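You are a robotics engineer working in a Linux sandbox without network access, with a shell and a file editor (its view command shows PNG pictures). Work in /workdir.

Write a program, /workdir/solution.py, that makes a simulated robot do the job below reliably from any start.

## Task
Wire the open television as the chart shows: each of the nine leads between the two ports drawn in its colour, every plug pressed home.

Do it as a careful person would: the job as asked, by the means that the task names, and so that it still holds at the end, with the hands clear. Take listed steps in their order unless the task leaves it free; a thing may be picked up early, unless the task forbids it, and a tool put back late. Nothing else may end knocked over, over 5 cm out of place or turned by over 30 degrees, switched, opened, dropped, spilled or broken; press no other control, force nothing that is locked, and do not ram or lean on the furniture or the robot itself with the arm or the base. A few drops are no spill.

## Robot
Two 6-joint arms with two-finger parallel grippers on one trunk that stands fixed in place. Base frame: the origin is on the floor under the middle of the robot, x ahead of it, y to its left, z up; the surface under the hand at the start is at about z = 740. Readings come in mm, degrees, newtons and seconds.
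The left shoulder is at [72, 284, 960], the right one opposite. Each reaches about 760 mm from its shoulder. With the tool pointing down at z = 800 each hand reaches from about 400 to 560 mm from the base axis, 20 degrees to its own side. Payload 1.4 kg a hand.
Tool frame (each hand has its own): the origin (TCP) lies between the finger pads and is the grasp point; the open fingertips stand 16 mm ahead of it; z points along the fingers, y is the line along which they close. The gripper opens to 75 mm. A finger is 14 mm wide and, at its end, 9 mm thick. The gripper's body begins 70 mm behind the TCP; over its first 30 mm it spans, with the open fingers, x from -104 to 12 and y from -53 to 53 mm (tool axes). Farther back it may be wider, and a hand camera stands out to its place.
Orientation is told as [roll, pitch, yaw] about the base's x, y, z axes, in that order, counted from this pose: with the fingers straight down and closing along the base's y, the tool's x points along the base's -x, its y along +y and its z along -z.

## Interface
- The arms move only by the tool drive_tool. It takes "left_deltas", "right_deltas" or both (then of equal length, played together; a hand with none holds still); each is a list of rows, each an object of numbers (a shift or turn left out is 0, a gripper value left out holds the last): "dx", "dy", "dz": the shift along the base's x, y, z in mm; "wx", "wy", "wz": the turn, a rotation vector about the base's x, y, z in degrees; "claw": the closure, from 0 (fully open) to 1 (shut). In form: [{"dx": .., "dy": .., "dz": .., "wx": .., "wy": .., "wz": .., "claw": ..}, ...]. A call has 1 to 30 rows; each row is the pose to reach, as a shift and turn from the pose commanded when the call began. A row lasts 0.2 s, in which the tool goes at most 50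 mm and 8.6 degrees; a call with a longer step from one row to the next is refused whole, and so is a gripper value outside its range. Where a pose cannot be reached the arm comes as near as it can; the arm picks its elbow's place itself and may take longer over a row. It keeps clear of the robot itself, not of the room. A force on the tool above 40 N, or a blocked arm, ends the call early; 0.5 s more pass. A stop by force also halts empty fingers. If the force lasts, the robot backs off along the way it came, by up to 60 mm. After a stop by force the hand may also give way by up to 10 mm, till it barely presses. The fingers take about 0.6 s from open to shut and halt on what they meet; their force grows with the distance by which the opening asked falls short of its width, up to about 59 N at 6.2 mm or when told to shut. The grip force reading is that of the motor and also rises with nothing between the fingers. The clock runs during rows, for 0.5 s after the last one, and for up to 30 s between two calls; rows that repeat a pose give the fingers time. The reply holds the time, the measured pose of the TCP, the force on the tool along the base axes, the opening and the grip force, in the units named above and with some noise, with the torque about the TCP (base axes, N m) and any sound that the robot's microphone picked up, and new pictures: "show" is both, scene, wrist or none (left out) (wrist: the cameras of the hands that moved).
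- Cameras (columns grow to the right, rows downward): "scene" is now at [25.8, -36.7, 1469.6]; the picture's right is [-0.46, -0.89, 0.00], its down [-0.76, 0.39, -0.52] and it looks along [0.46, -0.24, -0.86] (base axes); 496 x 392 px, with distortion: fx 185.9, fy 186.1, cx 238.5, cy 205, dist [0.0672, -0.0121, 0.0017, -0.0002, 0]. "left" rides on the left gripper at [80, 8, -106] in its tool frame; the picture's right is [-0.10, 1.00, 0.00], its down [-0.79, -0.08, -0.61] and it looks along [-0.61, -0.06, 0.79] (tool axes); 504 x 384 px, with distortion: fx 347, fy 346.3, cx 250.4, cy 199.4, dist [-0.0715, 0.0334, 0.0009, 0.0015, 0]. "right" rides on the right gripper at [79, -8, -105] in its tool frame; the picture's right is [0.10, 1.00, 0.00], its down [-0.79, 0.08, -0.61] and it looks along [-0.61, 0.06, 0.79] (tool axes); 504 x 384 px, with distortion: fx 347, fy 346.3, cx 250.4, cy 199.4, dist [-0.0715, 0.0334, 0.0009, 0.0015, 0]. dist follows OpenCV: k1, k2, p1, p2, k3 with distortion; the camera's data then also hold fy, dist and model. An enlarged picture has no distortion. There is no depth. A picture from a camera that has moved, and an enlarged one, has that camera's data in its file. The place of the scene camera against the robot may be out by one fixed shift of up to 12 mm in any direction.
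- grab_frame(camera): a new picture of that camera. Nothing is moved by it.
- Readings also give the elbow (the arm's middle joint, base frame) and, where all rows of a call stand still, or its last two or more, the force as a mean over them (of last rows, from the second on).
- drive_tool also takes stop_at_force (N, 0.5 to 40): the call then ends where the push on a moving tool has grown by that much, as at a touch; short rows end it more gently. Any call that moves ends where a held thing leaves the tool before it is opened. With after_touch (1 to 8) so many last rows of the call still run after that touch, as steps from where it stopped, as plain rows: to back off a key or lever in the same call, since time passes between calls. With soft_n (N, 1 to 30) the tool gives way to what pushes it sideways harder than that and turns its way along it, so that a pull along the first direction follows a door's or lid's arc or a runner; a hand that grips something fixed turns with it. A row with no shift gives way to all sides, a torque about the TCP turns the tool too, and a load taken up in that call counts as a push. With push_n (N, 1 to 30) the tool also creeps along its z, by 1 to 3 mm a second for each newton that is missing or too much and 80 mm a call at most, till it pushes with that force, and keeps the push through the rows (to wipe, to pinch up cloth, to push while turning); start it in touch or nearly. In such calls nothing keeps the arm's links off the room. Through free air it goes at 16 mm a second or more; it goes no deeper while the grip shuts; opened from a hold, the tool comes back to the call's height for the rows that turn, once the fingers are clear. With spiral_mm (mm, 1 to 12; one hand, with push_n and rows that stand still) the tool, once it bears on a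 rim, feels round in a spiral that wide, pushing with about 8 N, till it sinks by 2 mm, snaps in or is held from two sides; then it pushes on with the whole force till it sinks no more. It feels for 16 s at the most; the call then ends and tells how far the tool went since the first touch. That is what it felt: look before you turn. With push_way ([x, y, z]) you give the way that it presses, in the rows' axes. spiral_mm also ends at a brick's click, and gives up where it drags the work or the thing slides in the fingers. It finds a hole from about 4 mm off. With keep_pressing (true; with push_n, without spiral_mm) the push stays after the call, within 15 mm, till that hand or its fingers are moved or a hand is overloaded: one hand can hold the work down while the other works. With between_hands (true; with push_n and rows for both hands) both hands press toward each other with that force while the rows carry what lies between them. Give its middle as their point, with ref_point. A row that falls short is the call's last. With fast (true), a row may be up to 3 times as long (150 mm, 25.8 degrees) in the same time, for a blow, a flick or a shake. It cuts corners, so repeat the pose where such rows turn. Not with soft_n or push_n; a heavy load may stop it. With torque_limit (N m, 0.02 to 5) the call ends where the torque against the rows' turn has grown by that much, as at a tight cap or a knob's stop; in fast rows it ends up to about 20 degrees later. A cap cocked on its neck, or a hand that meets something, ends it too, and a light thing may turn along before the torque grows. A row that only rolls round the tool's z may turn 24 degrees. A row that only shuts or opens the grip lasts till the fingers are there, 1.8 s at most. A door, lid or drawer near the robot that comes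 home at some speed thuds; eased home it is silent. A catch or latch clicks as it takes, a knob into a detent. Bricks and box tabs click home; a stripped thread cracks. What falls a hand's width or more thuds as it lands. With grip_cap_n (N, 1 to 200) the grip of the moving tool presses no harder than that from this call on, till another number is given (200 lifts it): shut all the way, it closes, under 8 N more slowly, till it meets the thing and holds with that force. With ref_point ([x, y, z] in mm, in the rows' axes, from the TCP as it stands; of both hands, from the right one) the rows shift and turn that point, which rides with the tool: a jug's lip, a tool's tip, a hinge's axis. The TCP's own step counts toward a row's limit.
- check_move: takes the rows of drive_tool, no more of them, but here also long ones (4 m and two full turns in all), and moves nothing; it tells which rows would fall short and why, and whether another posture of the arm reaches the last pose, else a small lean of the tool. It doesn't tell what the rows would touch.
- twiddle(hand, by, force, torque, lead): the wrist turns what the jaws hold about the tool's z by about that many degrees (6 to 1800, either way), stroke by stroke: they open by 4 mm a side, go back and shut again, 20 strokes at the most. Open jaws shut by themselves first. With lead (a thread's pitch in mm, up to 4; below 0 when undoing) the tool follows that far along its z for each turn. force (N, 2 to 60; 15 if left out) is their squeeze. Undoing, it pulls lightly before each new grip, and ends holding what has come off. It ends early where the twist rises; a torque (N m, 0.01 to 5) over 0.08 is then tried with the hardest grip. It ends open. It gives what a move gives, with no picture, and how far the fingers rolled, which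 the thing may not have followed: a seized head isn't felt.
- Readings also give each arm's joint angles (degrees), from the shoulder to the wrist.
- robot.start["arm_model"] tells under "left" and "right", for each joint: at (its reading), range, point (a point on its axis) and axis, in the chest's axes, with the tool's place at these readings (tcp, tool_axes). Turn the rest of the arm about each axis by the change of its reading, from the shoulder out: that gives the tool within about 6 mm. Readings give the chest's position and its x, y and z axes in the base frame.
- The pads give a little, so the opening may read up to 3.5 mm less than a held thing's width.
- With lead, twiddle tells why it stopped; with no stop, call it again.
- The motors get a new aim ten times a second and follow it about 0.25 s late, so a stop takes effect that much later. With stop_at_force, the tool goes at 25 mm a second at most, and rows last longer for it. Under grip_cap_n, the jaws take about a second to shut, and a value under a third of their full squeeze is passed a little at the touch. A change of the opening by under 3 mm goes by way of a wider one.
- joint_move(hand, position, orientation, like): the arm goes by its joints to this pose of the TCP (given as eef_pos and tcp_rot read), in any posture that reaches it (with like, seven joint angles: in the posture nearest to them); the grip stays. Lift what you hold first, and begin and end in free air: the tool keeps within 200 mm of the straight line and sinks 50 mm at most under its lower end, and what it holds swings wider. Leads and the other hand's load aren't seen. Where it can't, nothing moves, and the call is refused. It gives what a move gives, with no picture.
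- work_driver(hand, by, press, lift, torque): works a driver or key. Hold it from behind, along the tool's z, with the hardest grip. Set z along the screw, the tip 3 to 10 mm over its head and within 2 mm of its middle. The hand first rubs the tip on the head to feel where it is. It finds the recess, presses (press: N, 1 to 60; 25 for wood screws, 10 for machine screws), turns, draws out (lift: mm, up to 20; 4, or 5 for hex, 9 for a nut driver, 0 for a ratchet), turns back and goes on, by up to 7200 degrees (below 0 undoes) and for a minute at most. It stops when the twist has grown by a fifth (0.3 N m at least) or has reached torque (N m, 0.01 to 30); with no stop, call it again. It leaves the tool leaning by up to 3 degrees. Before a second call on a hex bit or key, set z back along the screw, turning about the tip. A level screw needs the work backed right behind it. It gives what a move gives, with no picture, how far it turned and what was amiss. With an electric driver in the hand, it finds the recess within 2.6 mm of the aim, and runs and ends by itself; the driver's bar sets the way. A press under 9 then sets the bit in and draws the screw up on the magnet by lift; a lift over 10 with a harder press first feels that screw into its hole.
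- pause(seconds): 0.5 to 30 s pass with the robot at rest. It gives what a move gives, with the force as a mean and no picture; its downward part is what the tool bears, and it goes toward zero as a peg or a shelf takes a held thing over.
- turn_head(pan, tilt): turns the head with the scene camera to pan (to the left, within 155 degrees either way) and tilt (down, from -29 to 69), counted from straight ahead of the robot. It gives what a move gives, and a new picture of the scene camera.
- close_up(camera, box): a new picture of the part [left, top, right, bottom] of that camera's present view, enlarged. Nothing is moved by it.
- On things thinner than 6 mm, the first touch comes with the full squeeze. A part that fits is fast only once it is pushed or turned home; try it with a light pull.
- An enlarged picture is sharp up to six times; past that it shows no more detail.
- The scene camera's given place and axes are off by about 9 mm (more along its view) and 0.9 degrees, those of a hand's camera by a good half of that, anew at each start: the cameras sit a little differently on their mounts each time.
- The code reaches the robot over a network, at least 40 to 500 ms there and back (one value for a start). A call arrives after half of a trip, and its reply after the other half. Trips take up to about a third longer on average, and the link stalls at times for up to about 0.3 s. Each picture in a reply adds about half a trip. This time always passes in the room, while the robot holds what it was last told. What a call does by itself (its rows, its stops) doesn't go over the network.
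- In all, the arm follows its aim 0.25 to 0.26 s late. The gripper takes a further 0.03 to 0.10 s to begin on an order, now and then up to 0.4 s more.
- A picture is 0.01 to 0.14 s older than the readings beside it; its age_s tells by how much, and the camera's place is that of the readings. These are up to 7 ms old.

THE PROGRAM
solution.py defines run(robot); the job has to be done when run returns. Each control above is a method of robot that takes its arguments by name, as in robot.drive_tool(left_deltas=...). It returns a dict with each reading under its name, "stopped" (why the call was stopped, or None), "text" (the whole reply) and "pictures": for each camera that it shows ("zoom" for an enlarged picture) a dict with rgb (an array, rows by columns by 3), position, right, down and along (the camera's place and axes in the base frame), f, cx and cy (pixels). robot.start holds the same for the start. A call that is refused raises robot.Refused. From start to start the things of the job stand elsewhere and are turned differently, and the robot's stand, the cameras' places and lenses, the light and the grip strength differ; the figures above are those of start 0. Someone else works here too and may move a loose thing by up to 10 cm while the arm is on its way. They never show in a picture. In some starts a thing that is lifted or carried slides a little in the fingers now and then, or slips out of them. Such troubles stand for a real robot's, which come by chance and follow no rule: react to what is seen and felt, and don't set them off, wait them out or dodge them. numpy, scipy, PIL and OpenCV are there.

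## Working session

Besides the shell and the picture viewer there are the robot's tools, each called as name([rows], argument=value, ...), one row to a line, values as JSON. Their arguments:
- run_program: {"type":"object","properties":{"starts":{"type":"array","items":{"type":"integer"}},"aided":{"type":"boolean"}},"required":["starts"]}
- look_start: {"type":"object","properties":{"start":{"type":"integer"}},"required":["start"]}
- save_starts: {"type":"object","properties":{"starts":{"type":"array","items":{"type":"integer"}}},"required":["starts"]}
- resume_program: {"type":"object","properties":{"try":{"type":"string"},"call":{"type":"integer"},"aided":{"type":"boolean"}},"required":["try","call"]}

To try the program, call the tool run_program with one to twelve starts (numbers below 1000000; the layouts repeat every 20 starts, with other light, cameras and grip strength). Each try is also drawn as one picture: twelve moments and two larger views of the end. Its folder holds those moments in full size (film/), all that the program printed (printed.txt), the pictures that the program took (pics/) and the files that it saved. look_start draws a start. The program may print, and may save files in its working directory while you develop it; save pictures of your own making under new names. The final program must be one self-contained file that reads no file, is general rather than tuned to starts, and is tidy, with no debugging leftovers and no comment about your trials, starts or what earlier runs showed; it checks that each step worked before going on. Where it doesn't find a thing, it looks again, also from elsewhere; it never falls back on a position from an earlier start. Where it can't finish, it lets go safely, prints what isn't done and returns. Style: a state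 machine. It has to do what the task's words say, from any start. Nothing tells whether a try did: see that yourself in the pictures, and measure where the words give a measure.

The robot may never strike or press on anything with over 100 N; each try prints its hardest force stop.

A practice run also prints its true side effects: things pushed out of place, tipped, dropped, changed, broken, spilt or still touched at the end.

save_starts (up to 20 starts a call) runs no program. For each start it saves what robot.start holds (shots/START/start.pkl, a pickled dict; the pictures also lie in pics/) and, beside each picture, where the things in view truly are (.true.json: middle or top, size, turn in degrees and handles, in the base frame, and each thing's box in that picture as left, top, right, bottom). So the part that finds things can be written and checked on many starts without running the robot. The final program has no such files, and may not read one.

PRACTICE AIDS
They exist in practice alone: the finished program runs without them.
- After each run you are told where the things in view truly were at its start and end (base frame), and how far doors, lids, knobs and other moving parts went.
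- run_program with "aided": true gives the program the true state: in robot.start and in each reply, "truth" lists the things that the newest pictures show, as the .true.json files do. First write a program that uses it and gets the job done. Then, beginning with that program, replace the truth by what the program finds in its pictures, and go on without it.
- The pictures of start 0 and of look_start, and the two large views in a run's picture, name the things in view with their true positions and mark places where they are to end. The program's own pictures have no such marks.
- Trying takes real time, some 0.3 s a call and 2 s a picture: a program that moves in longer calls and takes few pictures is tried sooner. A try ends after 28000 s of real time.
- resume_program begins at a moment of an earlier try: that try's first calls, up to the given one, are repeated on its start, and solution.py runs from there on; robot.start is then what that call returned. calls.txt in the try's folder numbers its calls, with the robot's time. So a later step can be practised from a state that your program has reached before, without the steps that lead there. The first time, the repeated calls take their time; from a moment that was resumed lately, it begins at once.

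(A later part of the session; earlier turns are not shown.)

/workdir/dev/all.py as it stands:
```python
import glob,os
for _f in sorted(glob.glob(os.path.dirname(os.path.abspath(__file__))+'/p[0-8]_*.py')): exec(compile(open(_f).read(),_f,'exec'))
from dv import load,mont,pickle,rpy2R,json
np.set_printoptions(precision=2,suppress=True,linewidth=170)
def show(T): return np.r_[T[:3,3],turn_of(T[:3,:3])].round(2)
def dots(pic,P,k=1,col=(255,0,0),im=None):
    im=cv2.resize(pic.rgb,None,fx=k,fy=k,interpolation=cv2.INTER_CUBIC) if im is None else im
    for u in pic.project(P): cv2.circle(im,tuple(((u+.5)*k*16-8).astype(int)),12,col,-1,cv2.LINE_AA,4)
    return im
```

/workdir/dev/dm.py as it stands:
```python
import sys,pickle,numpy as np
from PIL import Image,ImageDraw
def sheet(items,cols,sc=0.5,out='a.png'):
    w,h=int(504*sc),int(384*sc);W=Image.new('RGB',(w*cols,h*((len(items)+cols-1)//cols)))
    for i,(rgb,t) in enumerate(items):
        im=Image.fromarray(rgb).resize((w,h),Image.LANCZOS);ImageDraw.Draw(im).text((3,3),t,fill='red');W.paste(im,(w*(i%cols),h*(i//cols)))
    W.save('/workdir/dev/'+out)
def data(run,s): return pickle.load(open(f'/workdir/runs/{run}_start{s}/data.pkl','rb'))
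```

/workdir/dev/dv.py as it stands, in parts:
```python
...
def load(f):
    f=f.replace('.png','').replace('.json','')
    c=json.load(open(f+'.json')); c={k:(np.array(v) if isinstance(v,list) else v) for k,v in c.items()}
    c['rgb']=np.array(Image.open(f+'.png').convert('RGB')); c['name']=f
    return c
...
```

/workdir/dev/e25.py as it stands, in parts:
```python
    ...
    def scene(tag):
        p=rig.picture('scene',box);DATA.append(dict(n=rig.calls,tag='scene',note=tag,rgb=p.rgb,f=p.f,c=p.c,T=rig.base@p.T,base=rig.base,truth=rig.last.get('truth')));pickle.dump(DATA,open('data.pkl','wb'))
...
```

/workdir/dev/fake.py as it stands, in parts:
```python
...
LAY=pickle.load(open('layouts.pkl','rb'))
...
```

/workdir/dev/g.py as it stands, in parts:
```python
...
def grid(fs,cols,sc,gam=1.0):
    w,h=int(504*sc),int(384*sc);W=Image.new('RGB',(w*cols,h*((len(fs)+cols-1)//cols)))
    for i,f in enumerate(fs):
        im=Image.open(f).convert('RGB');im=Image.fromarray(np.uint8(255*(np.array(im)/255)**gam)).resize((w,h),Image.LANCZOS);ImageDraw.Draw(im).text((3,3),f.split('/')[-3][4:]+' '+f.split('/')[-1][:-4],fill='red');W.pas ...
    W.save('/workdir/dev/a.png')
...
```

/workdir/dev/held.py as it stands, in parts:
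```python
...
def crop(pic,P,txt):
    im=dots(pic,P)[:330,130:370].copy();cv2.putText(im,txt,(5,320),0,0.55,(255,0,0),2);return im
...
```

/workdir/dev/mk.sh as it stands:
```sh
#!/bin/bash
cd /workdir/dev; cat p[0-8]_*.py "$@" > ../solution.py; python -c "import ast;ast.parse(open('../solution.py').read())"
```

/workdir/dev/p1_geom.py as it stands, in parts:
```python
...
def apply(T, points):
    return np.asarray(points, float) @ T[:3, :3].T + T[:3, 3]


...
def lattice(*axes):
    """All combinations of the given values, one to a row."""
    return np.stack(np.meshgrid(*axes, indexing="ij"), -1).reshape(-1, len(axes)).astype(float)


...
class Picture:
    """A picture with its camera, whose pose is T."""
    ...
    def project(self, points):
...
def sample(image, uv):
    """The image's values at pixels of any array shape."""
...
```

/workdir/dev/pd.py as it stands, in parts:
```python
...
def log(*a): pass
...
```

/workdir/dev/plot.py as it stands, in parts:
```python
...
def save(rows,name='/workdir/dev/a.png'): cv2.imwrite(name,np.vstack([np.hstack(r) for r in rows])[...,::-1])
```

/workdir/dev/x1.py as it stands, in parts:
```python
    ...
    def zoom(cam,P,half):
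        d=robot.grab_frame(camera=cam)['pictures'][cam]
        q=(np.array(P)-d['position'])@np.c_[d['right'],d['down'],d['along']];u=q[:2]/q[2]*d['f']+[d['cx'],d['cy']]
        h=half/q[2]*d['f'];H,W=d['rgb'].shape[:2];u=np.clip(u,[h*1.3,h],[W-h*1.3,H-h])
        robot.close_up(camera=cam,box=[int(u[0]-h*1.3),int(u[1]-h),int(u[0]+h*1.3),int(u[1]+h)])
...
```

```bash
cd /workdir/dev; ./mk.sh; cat lg.sh sh.py g.py ff.py fake.py mt.py v.sh; ls /workdir /workdir/runs 2>/dev/null | head -80
```

```text
#!/bin/bash
# lg.sh run pattern maxchars starts...
r=$1;p=$2;m=$3;shift 3
for s in "$@"; do echo "== $s"; grep -E "$p" /workdir/runs/${r}_start$s/log.txt | sed 's/array//g;s/np.float64//g;s/np.True_/T/g;s/moved None //;s/true None//' | sed -E 's/([0-9]\.[0-9]{2})[0-9]+/\1/g; s/\[ +/[/g; s/ +\]/]/g' | tr -s ' ' | cut -c1-${W:-130} | tr '\n' ';' | cut -c1-$m; echo; done
import sys
from pd import *
run,tags,cols,sc=sys.argv[1],sys.argv[2].split(','),int(sys.argv[3]),float(sys.argv[4]);it=[]
for a in sys.argv[5:]:
    s,_,r=a.partition(':');rs=[tuple(map(int,(x.split('-')*2)[:2])) for x in r.split(',')] if r else [(0,9999)]
    for d in recs(run,s,tags):
        if any(lo<=d['n']<=hi for lo,hi in rs):
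            p=pic_of(d);P=d['guess'] if d['tag']=='slot' else d['P'];im=wire(p,P,d['w'])
            if d['tag'] in('slot','miss'): im=dots(p,apply(d['P'] if d['tag']=='slot' else np.eye(4),slot_edges(SOCKETS[[d['socket']]],1)[:,:3]),1,(0,255,255),im)
            it.append((im,f"{s} {d['n']} {d['tag']} {d['share']:.2f} a{angle_of(P if d['tag']=='held' else inv(d['tool'])@P):.0f}"))
print(len(it));sheet(it[:30],cols,sc)
import glob,sys
from PIL import Image,ImageDraw
import numpy as np
def grid(fs,cols,sc,gam=1.0):
    w,h=int(504*sc),int(384*sc);W=Image.new('RGB',(w*cols,h*((len(fs)+cols-1)//cols)))
    for i,f in enumerate(fs):
        im=Image.open(f).convert('RGB');im=Image.fromarray(np.uint8(255*(np.array(im)/255)**gam)).resize((w,h),Image.LANCZOS);ImageDraw.Draw(im).text((3,3),f.split('/')[-3][4:]+' '+f.split('/')[-1][:-4],fill='red');W.paste(im,(w*(i%cols),h*(i//cols)))
    W.save('/workdir/dev/a.png')
if __name__=='__main__':
    cols,sc,gam=int(sys.argv[1]),float(sys.argv[2]),float(sys.argv[3]);fs=[]
    for a in sys.argv[4:]: fs+=sorted(glob.glob('/workdir/runs/'+a))
    print(len(fs));grid(fs[:30],cols,sc,gam)
import sys,re
from pd import *
# ff.py run state maxper : first failures in a state, on leads with no earlier setback
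run,state=sys.argv[1],sys.argv[2];it=[]
for d in sorted(glob.glob(f'/workdir/runs/{run}_start*')):
    s=d.split('start')[-1];bad=set();last=None
    for l in open(d+'/log.txt'):
        if l.startswith('STATE'): _,st,col,t=l.split()
        m=re.match(r'  (close|lying) (\d+)',l)
        if m: last=int(m[2]),m[1],l
        if l.startswith('SETBACK'):
            if st==state and col not in bad and last and ('where' in l or 'missed' in l or 'its plug is out' in l):
                r=pickle.load(open(d+f'/k{last[0]:04d}{last[1]}.pkl','rb'));r['dir']=d;p=pic_of(r);im=wire(p,r['P'],r['w'])
                it.append((im,f"{s} {r['n']} {col} {r['share']:.2f} {l.split()[-1]} prev{len(bad)}"))
            bad.add(col)
print(len(it));sheet(it[:int(sys.argv[3])],4,0.75)
from all import *
import all as A
A.log=lambda *a:None
PAIRS=dict(pink=(14,17),blue=(13,16),purple=(12,15),white=(10,9),orange=(8,11),brown=(3,7),red=(2,6),yellow=(1,5),green=(0,4))
LAY=pickle.load(open('layouts.pkl','rb'))
STRAIGHT=[0,2,3,4,5,7,9,11,12,13,14,17,18,19]
class FR: pass
def fake(S):
    rig=FR();rig.base=inv(S);arms=[]
    for n in ('left','right'):
        a=Arm.__new__(Arm);a.rig,a.name,a.shift,a.tilt,a.held=rig,n,np.zeros(3),np.eye(3),None;arms.append(a)
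    return arms
from fake import *
import time
for s in (2,11,19,18,13,12,0):
    L,R=fake(LAY[s][0]);R.held=pose(PAD,ry(-90));o=[]
    A.log=lambda *a:o.append(' '.join(str(np.round(v).astype(int).tolist()) for v in a[1:]).replace(', ',' '))
    t=time.time()
    for c in ('pink','brown','white','red','green'):
        lead=Lead(c,PAIRS[c]);L.held=held_at(best_angle(L,lead.sockets[0],15));a2=best_angle(L,lead.sockets[1],25)
        meeting(L,R,mouth(lead.sockets[0]),(held_at(a2),R.held),upright(L.held,lead.sockets[0],0))
    meeting(L,R,np.array([40,40,130]),(held_at(15),BY_TONGUE))
    print(s,' | '.join(o),round(time.time()-t,1),flush=True)
#!/bin/bash
# v.sh run cols scale pics...
cd /workdir; d=$(ls -d runs/$1*); cols=$2; sc=$3; shift 3
python - $d $cols $sc "$@" <<'P'
import sys,glob
from PIL import Image,ImageDraw
d,cols,sc=sys.argv[1],int(sys.argv[2]),float(sys.argv[3]);al=sorted(glob.glob(d+'/pics/*.png'));fs=[]
for a in sys.argv[4:]:
    if a.startswith('t'): fs+=al[-int(a[1:]):]
    elif '-' in a: lo,hi=map(int,a.split('-'));fs+=[f for f in al if lo<=int(f.split('/')[-1].split('_')[0])<=hi]
    else: fs+=[f for f in al if int(f.split('/')[-1].split('_')[0])==int(a)]
w,h=int(504*sc),int(384*sc);W=Image.new('RGB',(w*cols,h*((len(fs)+cols-1)//cols)))
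for i,f in enumerate(fs):
    im=Image.open(f).convert('RGB').resize((w,h),Image.LANCZOS);ImageDraw.Draw(im).text((3,3),f.split('/')[-1][:-4],fill='red');W.paste(im,(w*(i%cols),h*(i//cols)))
W.save('dev/a.png')
P
/workdir:
dev
pics
runs
shots
solution.py
start0

/workdir/runs:
002_start1
003_start0
004_start0
005_start0
006_start0
007_start0
008_start0
009_start0
010_start0
011_start0
012_start0
013_start0
014_start0
015_start0
016_start0
017_start0
018_start0
018_start2
018_start3
019_start0
020_start11
021_start11
022_start11
023_start11
024_start11
025_start0
026_start0
027_start0
028_start0
028_start11
028_start12
028_start13
028_start14
028_start17
028_start2
028_start3
028_start4
028_start5
028_start7
028_start9
029_start0
029_start11
029_start12
029_start13
029_start2
029_start3
029_start4
029_start5
029_start7
029_start9
030_start0
030_start11
030_start12
030_start2
030_start3
030_start9
031_start2
032_start0
032_start2
033_start2
034_start2
035_start0
035_start11
035_start2
035_start3
035_start4
035_start5
035_start7
035_start9
036_start0
036_start11
```

```bash
cd /workdir/dev; cat > pops.py <<'E'
import glob,re,sys
for d in sorted(glob.glob(f'/workdir/runs/{sys.argv[1]}_start*')):
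    s=d.split('start')[-1];meet=a=None;o=[];cur=None
    for l in open(d+'/log.txt'):
        if l.startswith('STATE'):
            _,st,col,t=l.split()
            if st=='carry': first=True
            if st=='hand_over':
                if cur: o.append(cur+' ok');cur=None
                first=False
        if l.startswith('meeting'): meet=re.sub(r'\s+',' ',l[8:l.index(']')+1])
        m=re.match(r'  held \d+ a (\S+)',l)
        if m: a=float(m[1])
        if l.startswith('SEATED') and first: cur=f"{col[:3]} {meet} a{a:.0f}"
        if l.startswith('SETBACK') and cur: o.append(cur+' POP');cur=None
    print(s,' | '.join(o))
E
python pops.py 046; cat pd.py | head -40
```

```text
40 pin [-60. -45. 0. -15. 125. 80.] a16 POP | bro [-60. -25. 0. 0. 150. 80.] a2 POP | blu [-75. -25. 0. 0. 100. 80.] a10 ok | pur [-90. -25. 0. 0. 100. 80.] a15 ok
42 pin [-60. -45. 15. -15. 100. 80.] a10 ok | bro [-60. -25. 0. 0. 125. 80.] a9 ok | blu [-90. -25. 0. 0. 100. 80.] a10 ok | red [-60. -25. 0. 0. 100. 80.] a9 POP
43 pin [-60. -55. 15. -15. 150. 80.] a18 ok | whi [-60. -25. 15. 0. 100. 80.] a16 ok | red [-60. -25. 0. 0. 100. 80.] a11 ok | pur [-75. -35. 0. 0. 100. 80.] a13 ok | ora [-75. -25. 0. 0. 100. 80.] a13 ok
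44 pin [-60. -55. 15. 0. 100. 80.] a20 ok | bro [-60. -25. 0. 0. 150. 80.] a2 ok | whi [-75. -25. 0. 0. 100. 80.] a18 ok | blu [-75. -25. 0. 0. 100. 80.] a13 ok | red [-60. -25. 0. 0. 100. 80.] a11 ok | pur [-90. -25. 0. 0. 100. 80.] a20 ok | yel [-60. -25. 0. 0. 100. 80.] a9 POP | ora [-90. -25. 0. 0. 100. 80.] a17 ok
45 bro [-60. -25. 0. 0. 125. 80.] a4 POP | blu [-90. -25. 0. 0. 100. 80.] a10 ok | red [-60. -25. 0. 0. 100. 80.] a10 POP | pin [-75. -35. 15. 0. 150. 80.] a17 ok | pur [-90. -25. 0. 0. 100. 80.] a11 ok
47 pin [-60. -45. 0. -15. 100. 80.] a17 POP | bro [-60. -25. 0. 0. 125. 80.] a1 ok | blu [-90. -25. 0. 0. 100. 80.] a16 ok | red [-60. -25. 0. 0. 100. 80.] a6 POP | pur [-90. -35. 0. 0. 100. 80.] a15 ok | yel [-75. -25. 0. 0. 100. 80.] a6 POP
49 blu [-75. -25. 0. 0. 100. 80.] a16 ok | pur [-90. -25. 0. 0. 100. 80.] a25 ok | yel [-60. -25. 0. 0. 100. 80.] a-2 POP
51 pin [-60. -55. 15. -15. 100. 80.] a13 ok | bro [-60. -25. 0. 0. 125. 80.] a10 ok | whi [-75. -35. 0. 0. 100. 80.] a16 ok | blu [-90. -25. 0. 0. 100. 80.] a9 ok | red [-60. -25. 0. 0. 100. 80.] a8 ok | pur [-90. -25. 0. 0. 100. 80.] a20 ok
52 pin [-60. -55. 15. -15. 125. 80.] a24 ok | bro [-45. -45. 0. -15. 100. 80.] a1 ok | blu [-75. -25. 0. 0. 100. 80.] a14 ok | red [-60. -25. 0. 0. 100. 80.] a9 ok | pur [-90. -25. 0. 0. 100. 80.] a14 ok | yel [-60. -35. 0. 0. 100. 80.] a10 ok | ora [-90. -25. 0. 0. 100. 80.] a10 ok | gre [-60. -25. 0. 0. 100. 80.] a7 ok
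53 pin [-60. -35. 15. 0. 125. 80.] a18 ok | bro [-45. -25. 0. 0. 125. 80.] a1 ok | blu [-75. -25. 0. 0. 100. 80.] a9 ok | pur [-75. -25. 0. 0. 100. 80.] a17 ok | gre [-60. -25. 0. 0. 100. 80.] a7 POP
58 pin [-60. -55. 15. -15. 150. 80.] a17 ok | blu [-75. -25. 0. 0. 100. 80.] a10 ok | pur [-90. -25. 0. 0. 100. 80.] a16 ok | yel [-60. -25. 0. 0. 100. 80.] a11 POP
59 pin [-60. -55. 15. -15. 125. 80.] a18 ok
from all import *
from dm import sheet
from PIL import Image
def log(*a): pass
import all as _A;_A.log=log
class L_:
    def __init__(s,c,w): s.colour,s.width=c,w
def recs(run,s,tags=None):
    d=f'/workdir/runs/{run}_start{s}';out=[]
    calls=[l for l in open(d+'/calls.txt')]
    for f in sorted(glob.glob(d+'/k*.pkl')):
        r=pickle.load(open(f,'rb'))
        if tags is None or r['tag'] in tags: r['dir']=d;r['s']=s;r['lead']=L_(r['col'],r['w']);out.append(r)
    return out
def pic_of(d):
    if 'rgb' not in d: d['rgb']=np.array(Image.open(file_of(d)).convert('RGB'))
    T=d['T'];p=Picture(dict(rgb=d['rgb'],position=T[:3,3],right=T[:3,0],down=T[:3,1],along=T[:3,2],f=d['f'][0],cx=d['c'][0],cy=d['c'][1]));p.mask=cv2.imdecode(d['mask'],0);return p
def wire(pic,P,w,k=1,gain=None):
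    gain=gain or float(np.clip(200/np.percentile(pic.rgb,97),1,2.5))
    im=cv2.resize(np.clip(pic.rgb*gain,0,255).astype(np.uint8),None,fx=k,fy=k,interpolation=cv2.INTER_CUBIC)
    for part in plug_parts(w):
        uv=(pic.project(apply(P,part))+.5)*k-.5
        h=cv2.convexHull(uv.astype(np.float32))[:,0]
        cv2.polylines(im,[np.round(h*16).astype(np.int32)],True,(255,0,255),1,cv2.LINE_AA,4)
    return im
_IX={}
def file_of(d,back=0):
    if d['dir'] not in _IX: _IX[d['dir']]=[(f[:-4]+'png',json.load(open(f))) for f in sorted(glob.glob(d['dir']+'/pics/*zoom.json'))]
    ix=_IX[d['dir']];k=min(range(len(ix)),key=lambda k:abs(ix[k][1]['f']-d['f'][0])+abs(ix[k][1]['cx']-d['c'][0])+abs(ix[k][1]['cy']-d['c'][1])+abs(int(ix[k][0].split('/')[-1].split('_')[0])-d['n']*1.3)*1e-3)
    return ix[k-back][0]
```

```bash
cd /workdir/dev; cat top.py; python - <<'E'
import pickle,numpy as np
np.set_printoptions(precision=0,suppress=True,linewidth=200)
L=pickle.load(open('layouts.pkl','rb'))
print(type(L),L[0])
import json
t=json.load(open('/workdir/shots/0/pics/000_scene.true.json')) if False else None
E
ls /workdir/shots /workdir/shots/2 /workdir/shots/2/pics
```

```text
import pickle,numpy as np,cv2
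exec(open('p1_geom.py').read());exec(open('p2_tv.py').read())
L=pickle.load(open('layouts.pkl','rb'))
ims=[]
for s in (1,6,8,10,15,16):
    S,Y=L[s];im=np.full((520,520,3),255,np.uint8)
    px=lambda p:tuple(np.round([(760-p[1])*0.46,(850-p[0])*0.46]).astype(int).tolist())
    def poly(P,c,t=1): cv2.polylines(im,[np.array([px(p) for p in P])],True,c,t)
    rect=lambda a,b,c,d:np.array([[a,c,0],[b,c,0],[b,d,0],[a,d,0]])
    poly(rect(-60,160,-432,432),(0,0,0),2)
    for y in (300,-300): cv2.circle(im,px((60,y)),int(58*.46),(0,0,0),2)
    poly(apply(S,rect(-35,245,-108,340)),(0,120,0),2)
    for k,p in enumerate(apply(S,SOCKETS*[1,1,0])):
        cv2.circle(im,px(p),3,(0,0,255),-1);cv2.putText(im,str(k),px(p),0,0.4,(0,0,0))
    for k in range(9): 
        a,b=apply(Y,[[-125,-35*k,0],[125,-35*k,0]]);cv2.line(im,px(a),px(b),(200,0,0),1)
    cv2.putText(im,str(s),(10,30),0,1,(0,0,0));ims.append(im)
    print(s,np.round(apply(S,SOCKETS*[1,1,0])[:,:2]).astype(int).tolist())
cv2.imwrite('a.png',np.vstack([np.hstack(ims[:3]),np.hstack(ims[3:])]))
<class 'dict'> (array([[  1.,  -0.,   0., 266.],
       [  0.,   1.,   0., -33.],
       [  0.,   0.,   1., 789.],
       [  0.,   0.,   0.,   1.]]), array([[   1.,   -0.,    0.,  388.],
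       [   0.,    1.,    0., -165.],
       [   0.,    0.,    1.,  746.],
       [   0.,    0.,    0.,    1.]]))
/workdir/shots:
0
1
10
11
12
13
14
15
16
17
18
19
2
3
4
5
6
7
8
9

/workdir/shots/2:
pics
start.pkl

/workdir/shots/2/pics:
000_left.json
000_left.png
000_left.true.json
000_right.json
000_right.png
000_right.true.json
000_scene.json
000_scene.png
000_scene.true.json
```

```bash
cd /workdir/dev; ls ../runs/046_start42/pics/*scene.png | head -3; ls ../runs/046_start42/pics/*zoom.png | head -5; python - <<'E'
import glob
from g import grid
fs=[]
for s in (42,43,44,45,53,59):
    z=sorted(glob.glob(f'/workdir/runs/046_start{s}/pics/*zoom.png'))
    fs.append(z[2])
grid(fs,3,1.0,0.8)
E
python - <<'E'
import json
for s in (2,19):
  t=json.load(open(f'/workdir/shots/{s}/pics/000_scene.true.json'))
  for x in (t if isinstance(t,list) else t['things']):
    if 'plug' not in x['name']: print(s,{k:v for k,v in x.items() if k in('name','centre','size','yaw','top')})
E
```

```text
../runs/046_start42/pics/000_scene.png
../runs/046_start42/pics/004_scene.png
../runs/046_start42/pics/005_scene.png
../runs/046_start42/pics/006_zoom.png
../runs/046_start42/pics/008_zoom.png
../runs/046_start42/pics/010_zoom.png
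../runs/046_start42/pics/015_zoom.png
../runs/046_start42/pics/018_zoom.png
2 {'name': 'yellow lead', 'centre': [391.0, -218.0, 746.0]}
2 {'name': 'blue lead', 'centre': [389.0, -253.0, 746.0]}
2 {'name': 'brown lead', 'centre': [386.0, -288.0, 746.0]}
2 {'name': 'green lead', 'centre': [384.0, -323.0, 746.0]}
2 {'name': 'white lead', 'centre': [382.0, -358.0, 746.0]}
2 {'name': 'pink lead', 'centre': [379.0, -393.0, 746.0]}
19 {'name': 'yellow lead', 'centre': [338.0, -115.0, 746.0]}
19 {'name': 'blue lead', 'centre': [338.0, -150.0, 746.0]}
19 {'name': 'brown lead', 'centre': [338.0, -185.0, 746.0]}
19 {'name': 'green lead', 'centre': [338.0, -220.0, 746.0]}
19 {'name': 'white lead', 'centre': [338.0, -255.0, 746.0]}
19 {'name': 'pink lead', 'centre': [338.0, -290.0, 746.0]}
```

View /workdir/dev/a.png

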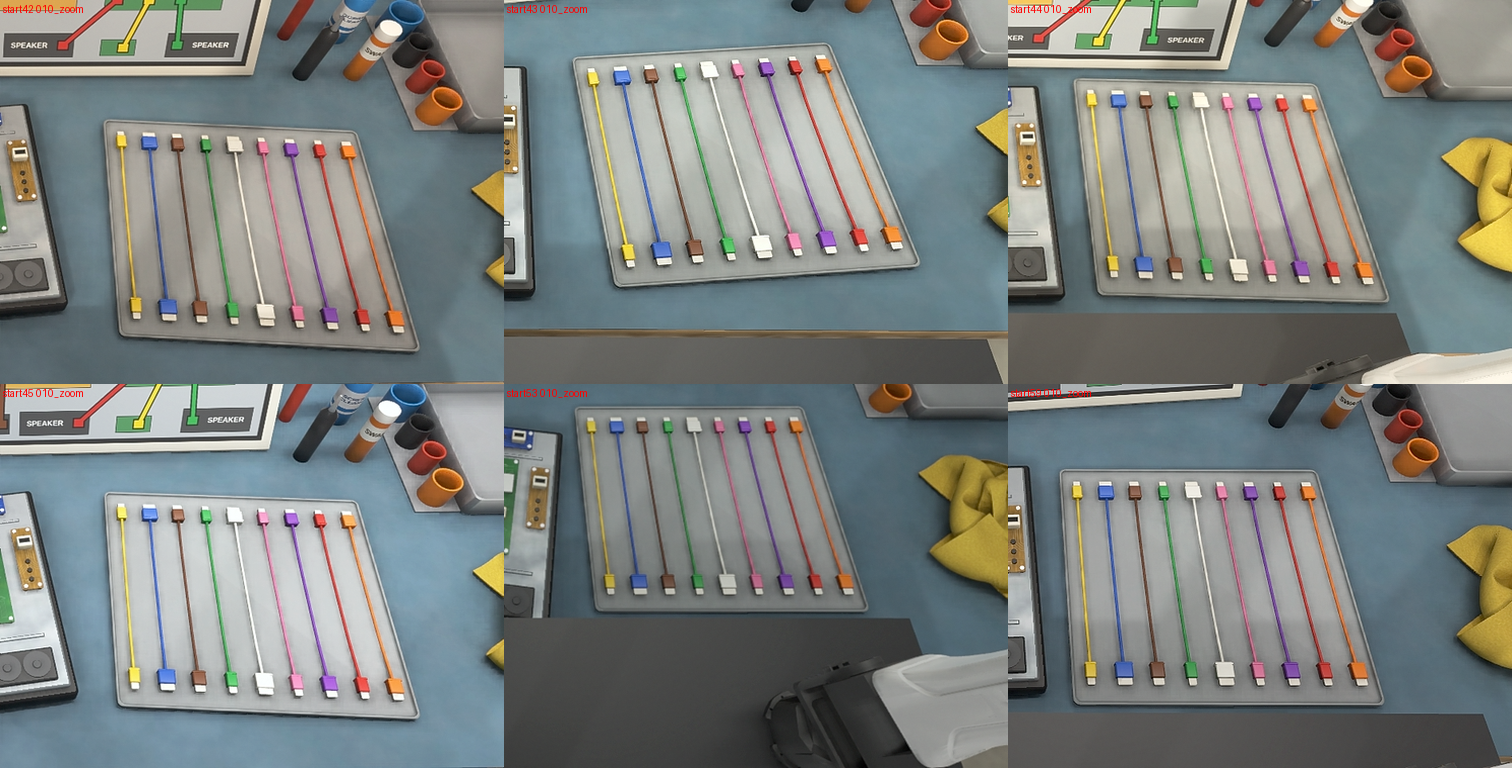

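```bash
cd /workdir/dev; python - <<'E'
import json,glob
for s in range(20):
  o=[]
  for f in glob.glob(f'/workdir/shots/{s}/pics/*.true.json'):
    t=json.load(open(f))
    for x in (t if isinstance(t,list) else t['things']):
      if 'plug' not in x['name'] and 'lead' not in x['name']: o.append({k:v for k,v in x.items() if k in('name','centre','size','yaw','top')})
  if o: print(s,o)
E
ls ../runs/046_start42 | grep -v pkl; ls ../runs/046_start42/film; cat ../runs/046_start42/printed.txt | head -20
```

```text
calls.txt
film
film.png
log.txt
pics
printed.txt
solution.py
00_0s.png
01_101s.png
02_442s.png
03_736s.png
04_1074s.png
05_1488s.png
06_1886s.png
07_2195s.png
08_2459s.png
09_2555s.png
10_2877s.png
11_3100s.png
Setback with the pink lead: a move was stopped (stopped in row 5 (left hand): the arm was blocked; the commanded pose is now the measured one).
Setback with the white lead: its plug isn't where it was seen.
Setback with the white lead: its plug didn't go in.
Setback with the white lead: its plug isn't where it should be.
Setback with the white lead: its plug isn't where it should be.
Setback with the white lead: its plug isn't where it should be.
Setback with the white lead: its plug isn't where it should be.
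Setback with the red lead: the fingers missed its tongue.
Setback with the red lead: its plug came out again.
Setback with the red lead: its plug isn't where it should be.
Setback with the red lead: its plug isn't where it should be.
Setback with the red lead: its plug isn't where it should be.
Setback with the red lead: its plug isn't where it should be.
Setback with the purple lead: a move was stopped (stopped in row 4 (right hand): the held thing left the tool; the commanded pose is now the measured one).
Setback with the purple lead: its plug isn't where it should be.
Setback with the purple lead: its plug isn't where it should be.
Setback with the purple lead: its plug isn't where it should be.
Setback with the purple lead: its plug isn't where it should be.
Setback with the purple lead: its plug isn't where it should be.
Setback with the yellow lead: its plug isn't where it should be.
```

```bash
cd /workdir/dev; python - <<'E'
from g import grid
grid(['/workdir/runs/046_start42/film/01_101s.png','/workdir/runs/046_start42/film/11_3100s.png','/workdir/runs/046_start42/pics/005_scene.png','/workdir/runs/046_start43/pics/005_scene.png'],2,1.5,0.9)
E
```

```text
(no output)
```

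View /workdir/dev/a.png

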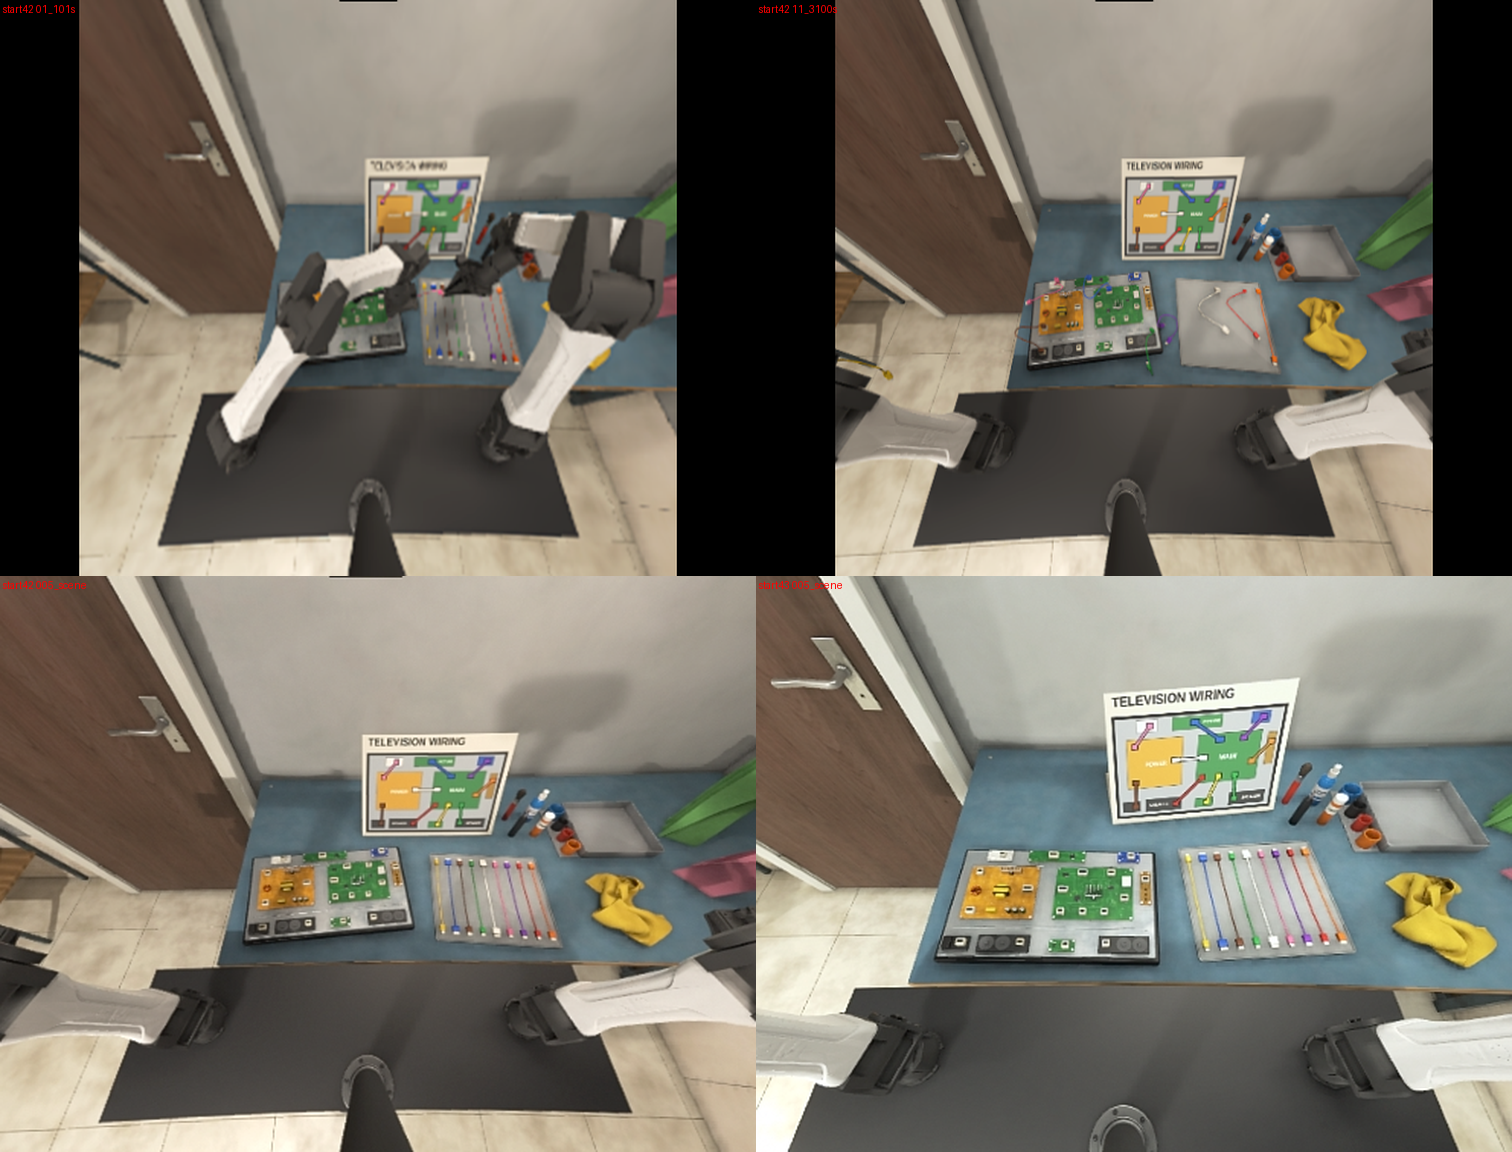

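```bash
cd /workdir/dev; python - <<'E'
import glob
from PIL import Image,ImageDraw
ss=(40,42,43,44,45,47,49,51,52,53,58,59)
W=Image.new('RGB',(6*260,4*200))
for k,s in enumerate(ss):
    z=sorted(glob.glob(f'/workdir/runs/046_start{s}/pics/*scene.png'),key=lambda f:int(f.split('/')[-1].split('_')[0]))
    for j,f in enumerate((z[2],z[-1])):
        im=Image.open(f).convert('RGB').crop((266,70,496,247)).resize((260,200),Image.LANCZOS);ImageDraw.Draw(im).text((3,3),str(s),fill='red')
        W.paste(im,(260*(k%6),200*(2*(k//6)+j)))
W.save('a.png')
E
```

```text
(no output)
```

View /workdir/dev/a.png

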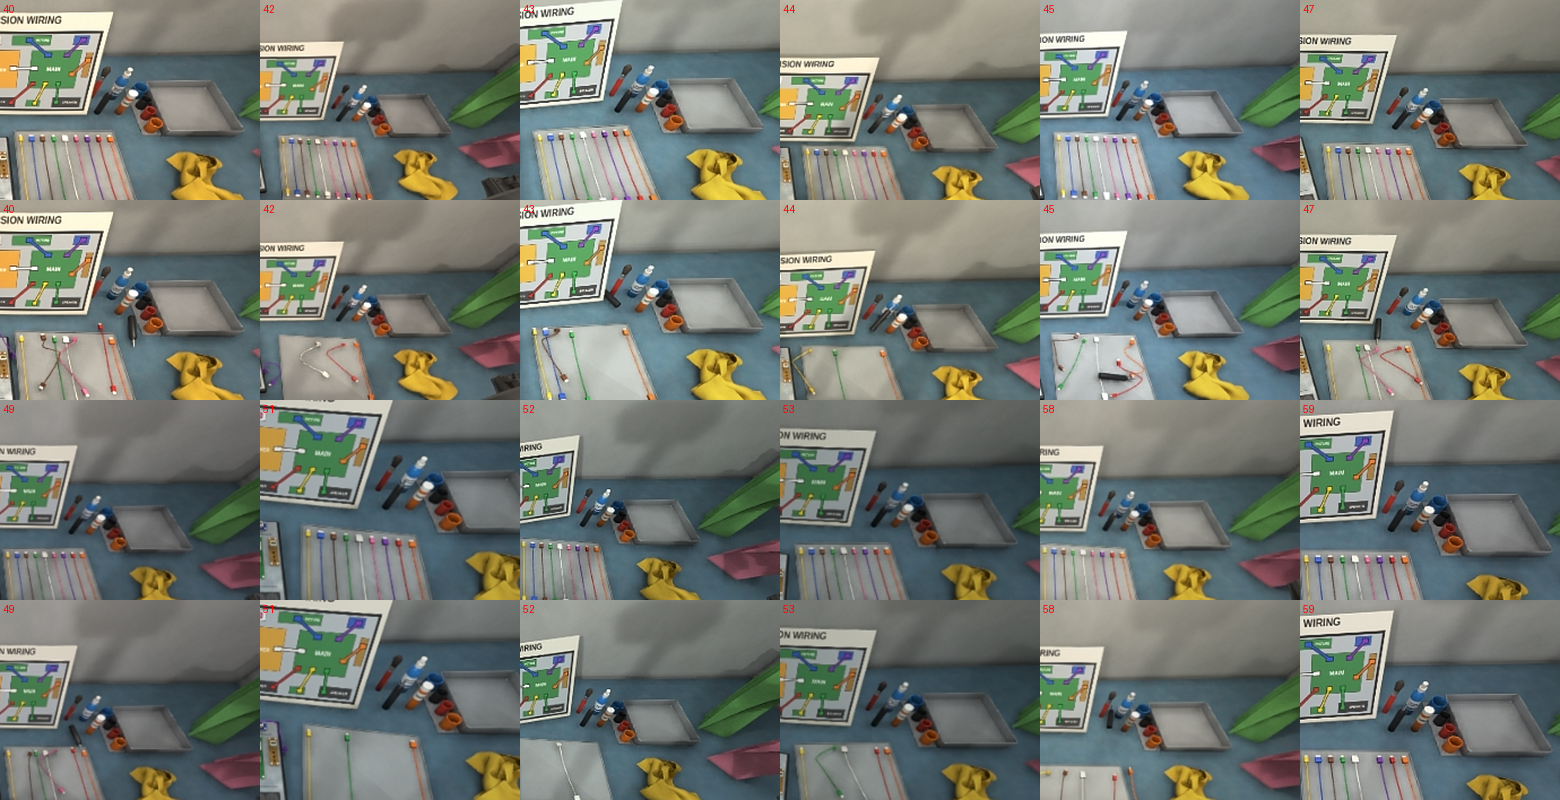

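```bash
cd /workdir/dev; cat > ho.py <<'E'
import glob,re,sys
for d in sorted(glob.glob(f'/workdir/runs/{sys.argv[1]}_start*')):
    s=d.split('start')[-1];o=[];pk=None;prev=None
    for l in open(d+'/log.txt'):
        if l.startswith('STATE'):
            _,st,col,t=l.split()
            if prev=='hand_over': o.append(f"{col[:3]} {pk} a{a:.0f} {'ok' if st=='insert' else 'X '+why}")
            prev=st
        if l.startswith('picked'): pk=round(float(l.split()[-1]))
        m=re.match(r'  held \d+ a (\S+)',l)
        if m: a=float(m[1])
        if l.startswith('SETBACK'): why=l[18:].strip()[-28:]
    print(s,' | '.join(o))
E
python ho.py 046
```

```text
40 blu -90 a23 ok | pur -90 a-86 X its plug is out of reach | pur -90 a-88 X lug isn't where it should be | pur -90 a-86 X lug isn't where it should be | pur -90 a-86 X lug isn't where it should be | pur -90 a-92 X lug isn't where it should be | pur -90 a-87 X lug isn't where it should be
42 pin -90 a33 ok | pin -90 a22 ok | bro -90 a23 ok | blu -90 a24 ok
43 pin -90 a-95 X lug isn't where it should be | pin -90 a-95 X lug isn't where it should be | pin -90 a19 ok | whi -90 a24 ok | red -89 a46 ok | red -89 a-94 X lug isn't where it should be | red -89 a14 ok | pur -90 a24 ok | ora -84 a23 ok
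44 pin -89 a21 ok | bro -90 a15 ok | whi -90 a22 ok | blu -90 a24 ok | red -89 a7 ok | pur -90 a27 ok | ora -89 a26 X a pose was out of reach | ora -89 a24 ok
45 blu -80 a-102 X lug isn't where it should be | blu -80 a-100 X lug isn't where it should be | blu -80 a-103 X lug isn't where it should be | blu -80 a-88 X lug isn't where it should be | blu -80 a-113 X lug isn't where it should be | blu -80 a-139 X its plug is out of reach | pin -89 a21 ok | pur -85 a23 ok
47 bro -89 a10 ok | blu -90 a24 ok | pur -90 a27 ok
49 blu -90 a22 ok | pur -89 a-87 X lug isn't where it should be | pur -89 a24 ok
51 pin -90 a42 ok | bro -90 a20 ok | whi -90 a25 ok | blu -90 a26 ok | red -85 a-85 X ose is now the measured one) | red -85 a24 ok | pur -89 a-86 X lug isn't where it should be | pur -89 a-92 X lug isn't where it should be | pur -89 a-87 X its plug is out of reach | pur -89 a-86 X lug isn't where it should be | pur -89 a-86 X lug isn't where it should be | pur -89 a-86 X its plug is out of reach
52 pin -90 a20 ok | bro -90 a14 ok | blu -90 a22 ok | red -89 a18 ok | pur -89 a22 ok | yel -89 a18 ok | ora -90 a22 ok | gre -89 a15 ok
53 pin -89 a22 ok | bro -90 a15 ok | blu -90 a25 ok | pur -90 a23 ok
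58 pin -90 a22 ok | blu -90 a24 ok | blu -90 a-84 X lug isn't where it should be | blu -90 a-85 X the fingers missed its plug | blu -90 a-85 X lug isn't where it should be | pur -89 a25 ok
59 pin -89 a-96 X its plug is out of reach | pin -89 a20 ok
```

```bash
cd /workdir/dev; cat > clut.py <<'E'
from pd import *
from fake import LAY
# top-down ortho of the bench round the tray's far side, in the set frame
ims=[]
for s in (0,2,3,4,5,7,9,11,12,13,14,17,18,19):
    st=pickle.load(open(f'/workdir/shots/{s}/start.pkl','rb'));S,Y=LAY[s]
    print(s,'set',show(S)[[0,1,5]],'tray',show(inv(S)@Y)[[0,1,5]], 'tray base',show(Y)[[0,1,5]])
ims=[]
for s in (40,42,43,44,45,47,49,51,52,53,58,59):
    d=f'/workdir/runs/046_start{s}';f=sorted(glob.glob(d+'/pics/*zoom.png'))[2];j=json.load(open(f[:-3]+'json'));j['rgb']=np.array(Image.open(f).convert('RGB'));p=Picture(j)
    S,Y=LAY[s%20]
    g=lattice(np.arange(330,60,-1),np.arange(60,-420,-1),[-4]).reshape(270,480,3)
    im=sample(p.rgb,p.project(apply(Y,g))).copy()
    for k in range(0,270,50): im[k,::6]=(255,0,0)
    cv2.putText(im,str(s),(5,20),0,0.6,(255,0,0));ims.append(im)
Image.fromarray(np.vstack([np.hstack(ims[k:k+3]) for k in range(0,12,3)])).save('a.png')
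E
python clut.py
```

```text
0 set [265.68 -32.77   4.48] tray [ 111.62 -141.38   -4.48] tray base [ 388. -165.    0.]
2 set [332.6  -36.48   2.98] tray [  48.88 -184.31   -6.9 ] tray base [ 391.   -218.     -3.92]
3 set [259.36  24.37  -1.04] tray [ 126.07 -187.11    5.29] tray base [ 382.   -165.      4.25]
4 set [236.12 -53.04   2.25] tray [ 107.42 -166.32   -3.89] tray base [ 350.   -215.     -1.64]
5 set [284.61  -4.82   7.15] tray [ 100.12 -185.09  -10.44] tray base [ 407.   -176.     -3.29]
7 set [243.03 -68.9    7.02] tray [  84.33 -157.59   -8.33] tray base [ 346.   -215.     -1.31]
9 set [208.42 -34.97  -1.07] tray [ 131.98 -127.6     1.07] tray base [ 338. -165.    0.]
11 set [298.18 -44.67  -1.21] tray [ 106.6  -178.12   -5.67] tray base [ 401.   -225.     -6.88]
12 set [282.15  23.42  -0.34] tray [ 111.71 -145.77   -2.93] tray base [ 393.   -123.     -3.27]
13 set [204.88  -5.63  -6.43] tray [ 152.35 -145.22    6.43] tray base [ 340. -167.    0.]
14 set [239.7   11.95   4.4 ] tray [  81.99 -189.79   -3.42] tray base [ 336.   -171.      0.98]
17 set [248.32   0.05   7.  ] tray [  64.44 -178.23   -4.38] tray base [ 334.   -169.      2.62]
18 set [248.09  36.86   5.86] tray [  81.36 -176.09   -9.78] tray base [ 347.   -130.     -3.92]
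19 set [235.77  66.85   2.12] tray [  95.44 -185.5    -2.12] tray base [ 338. -115.    0.]
```

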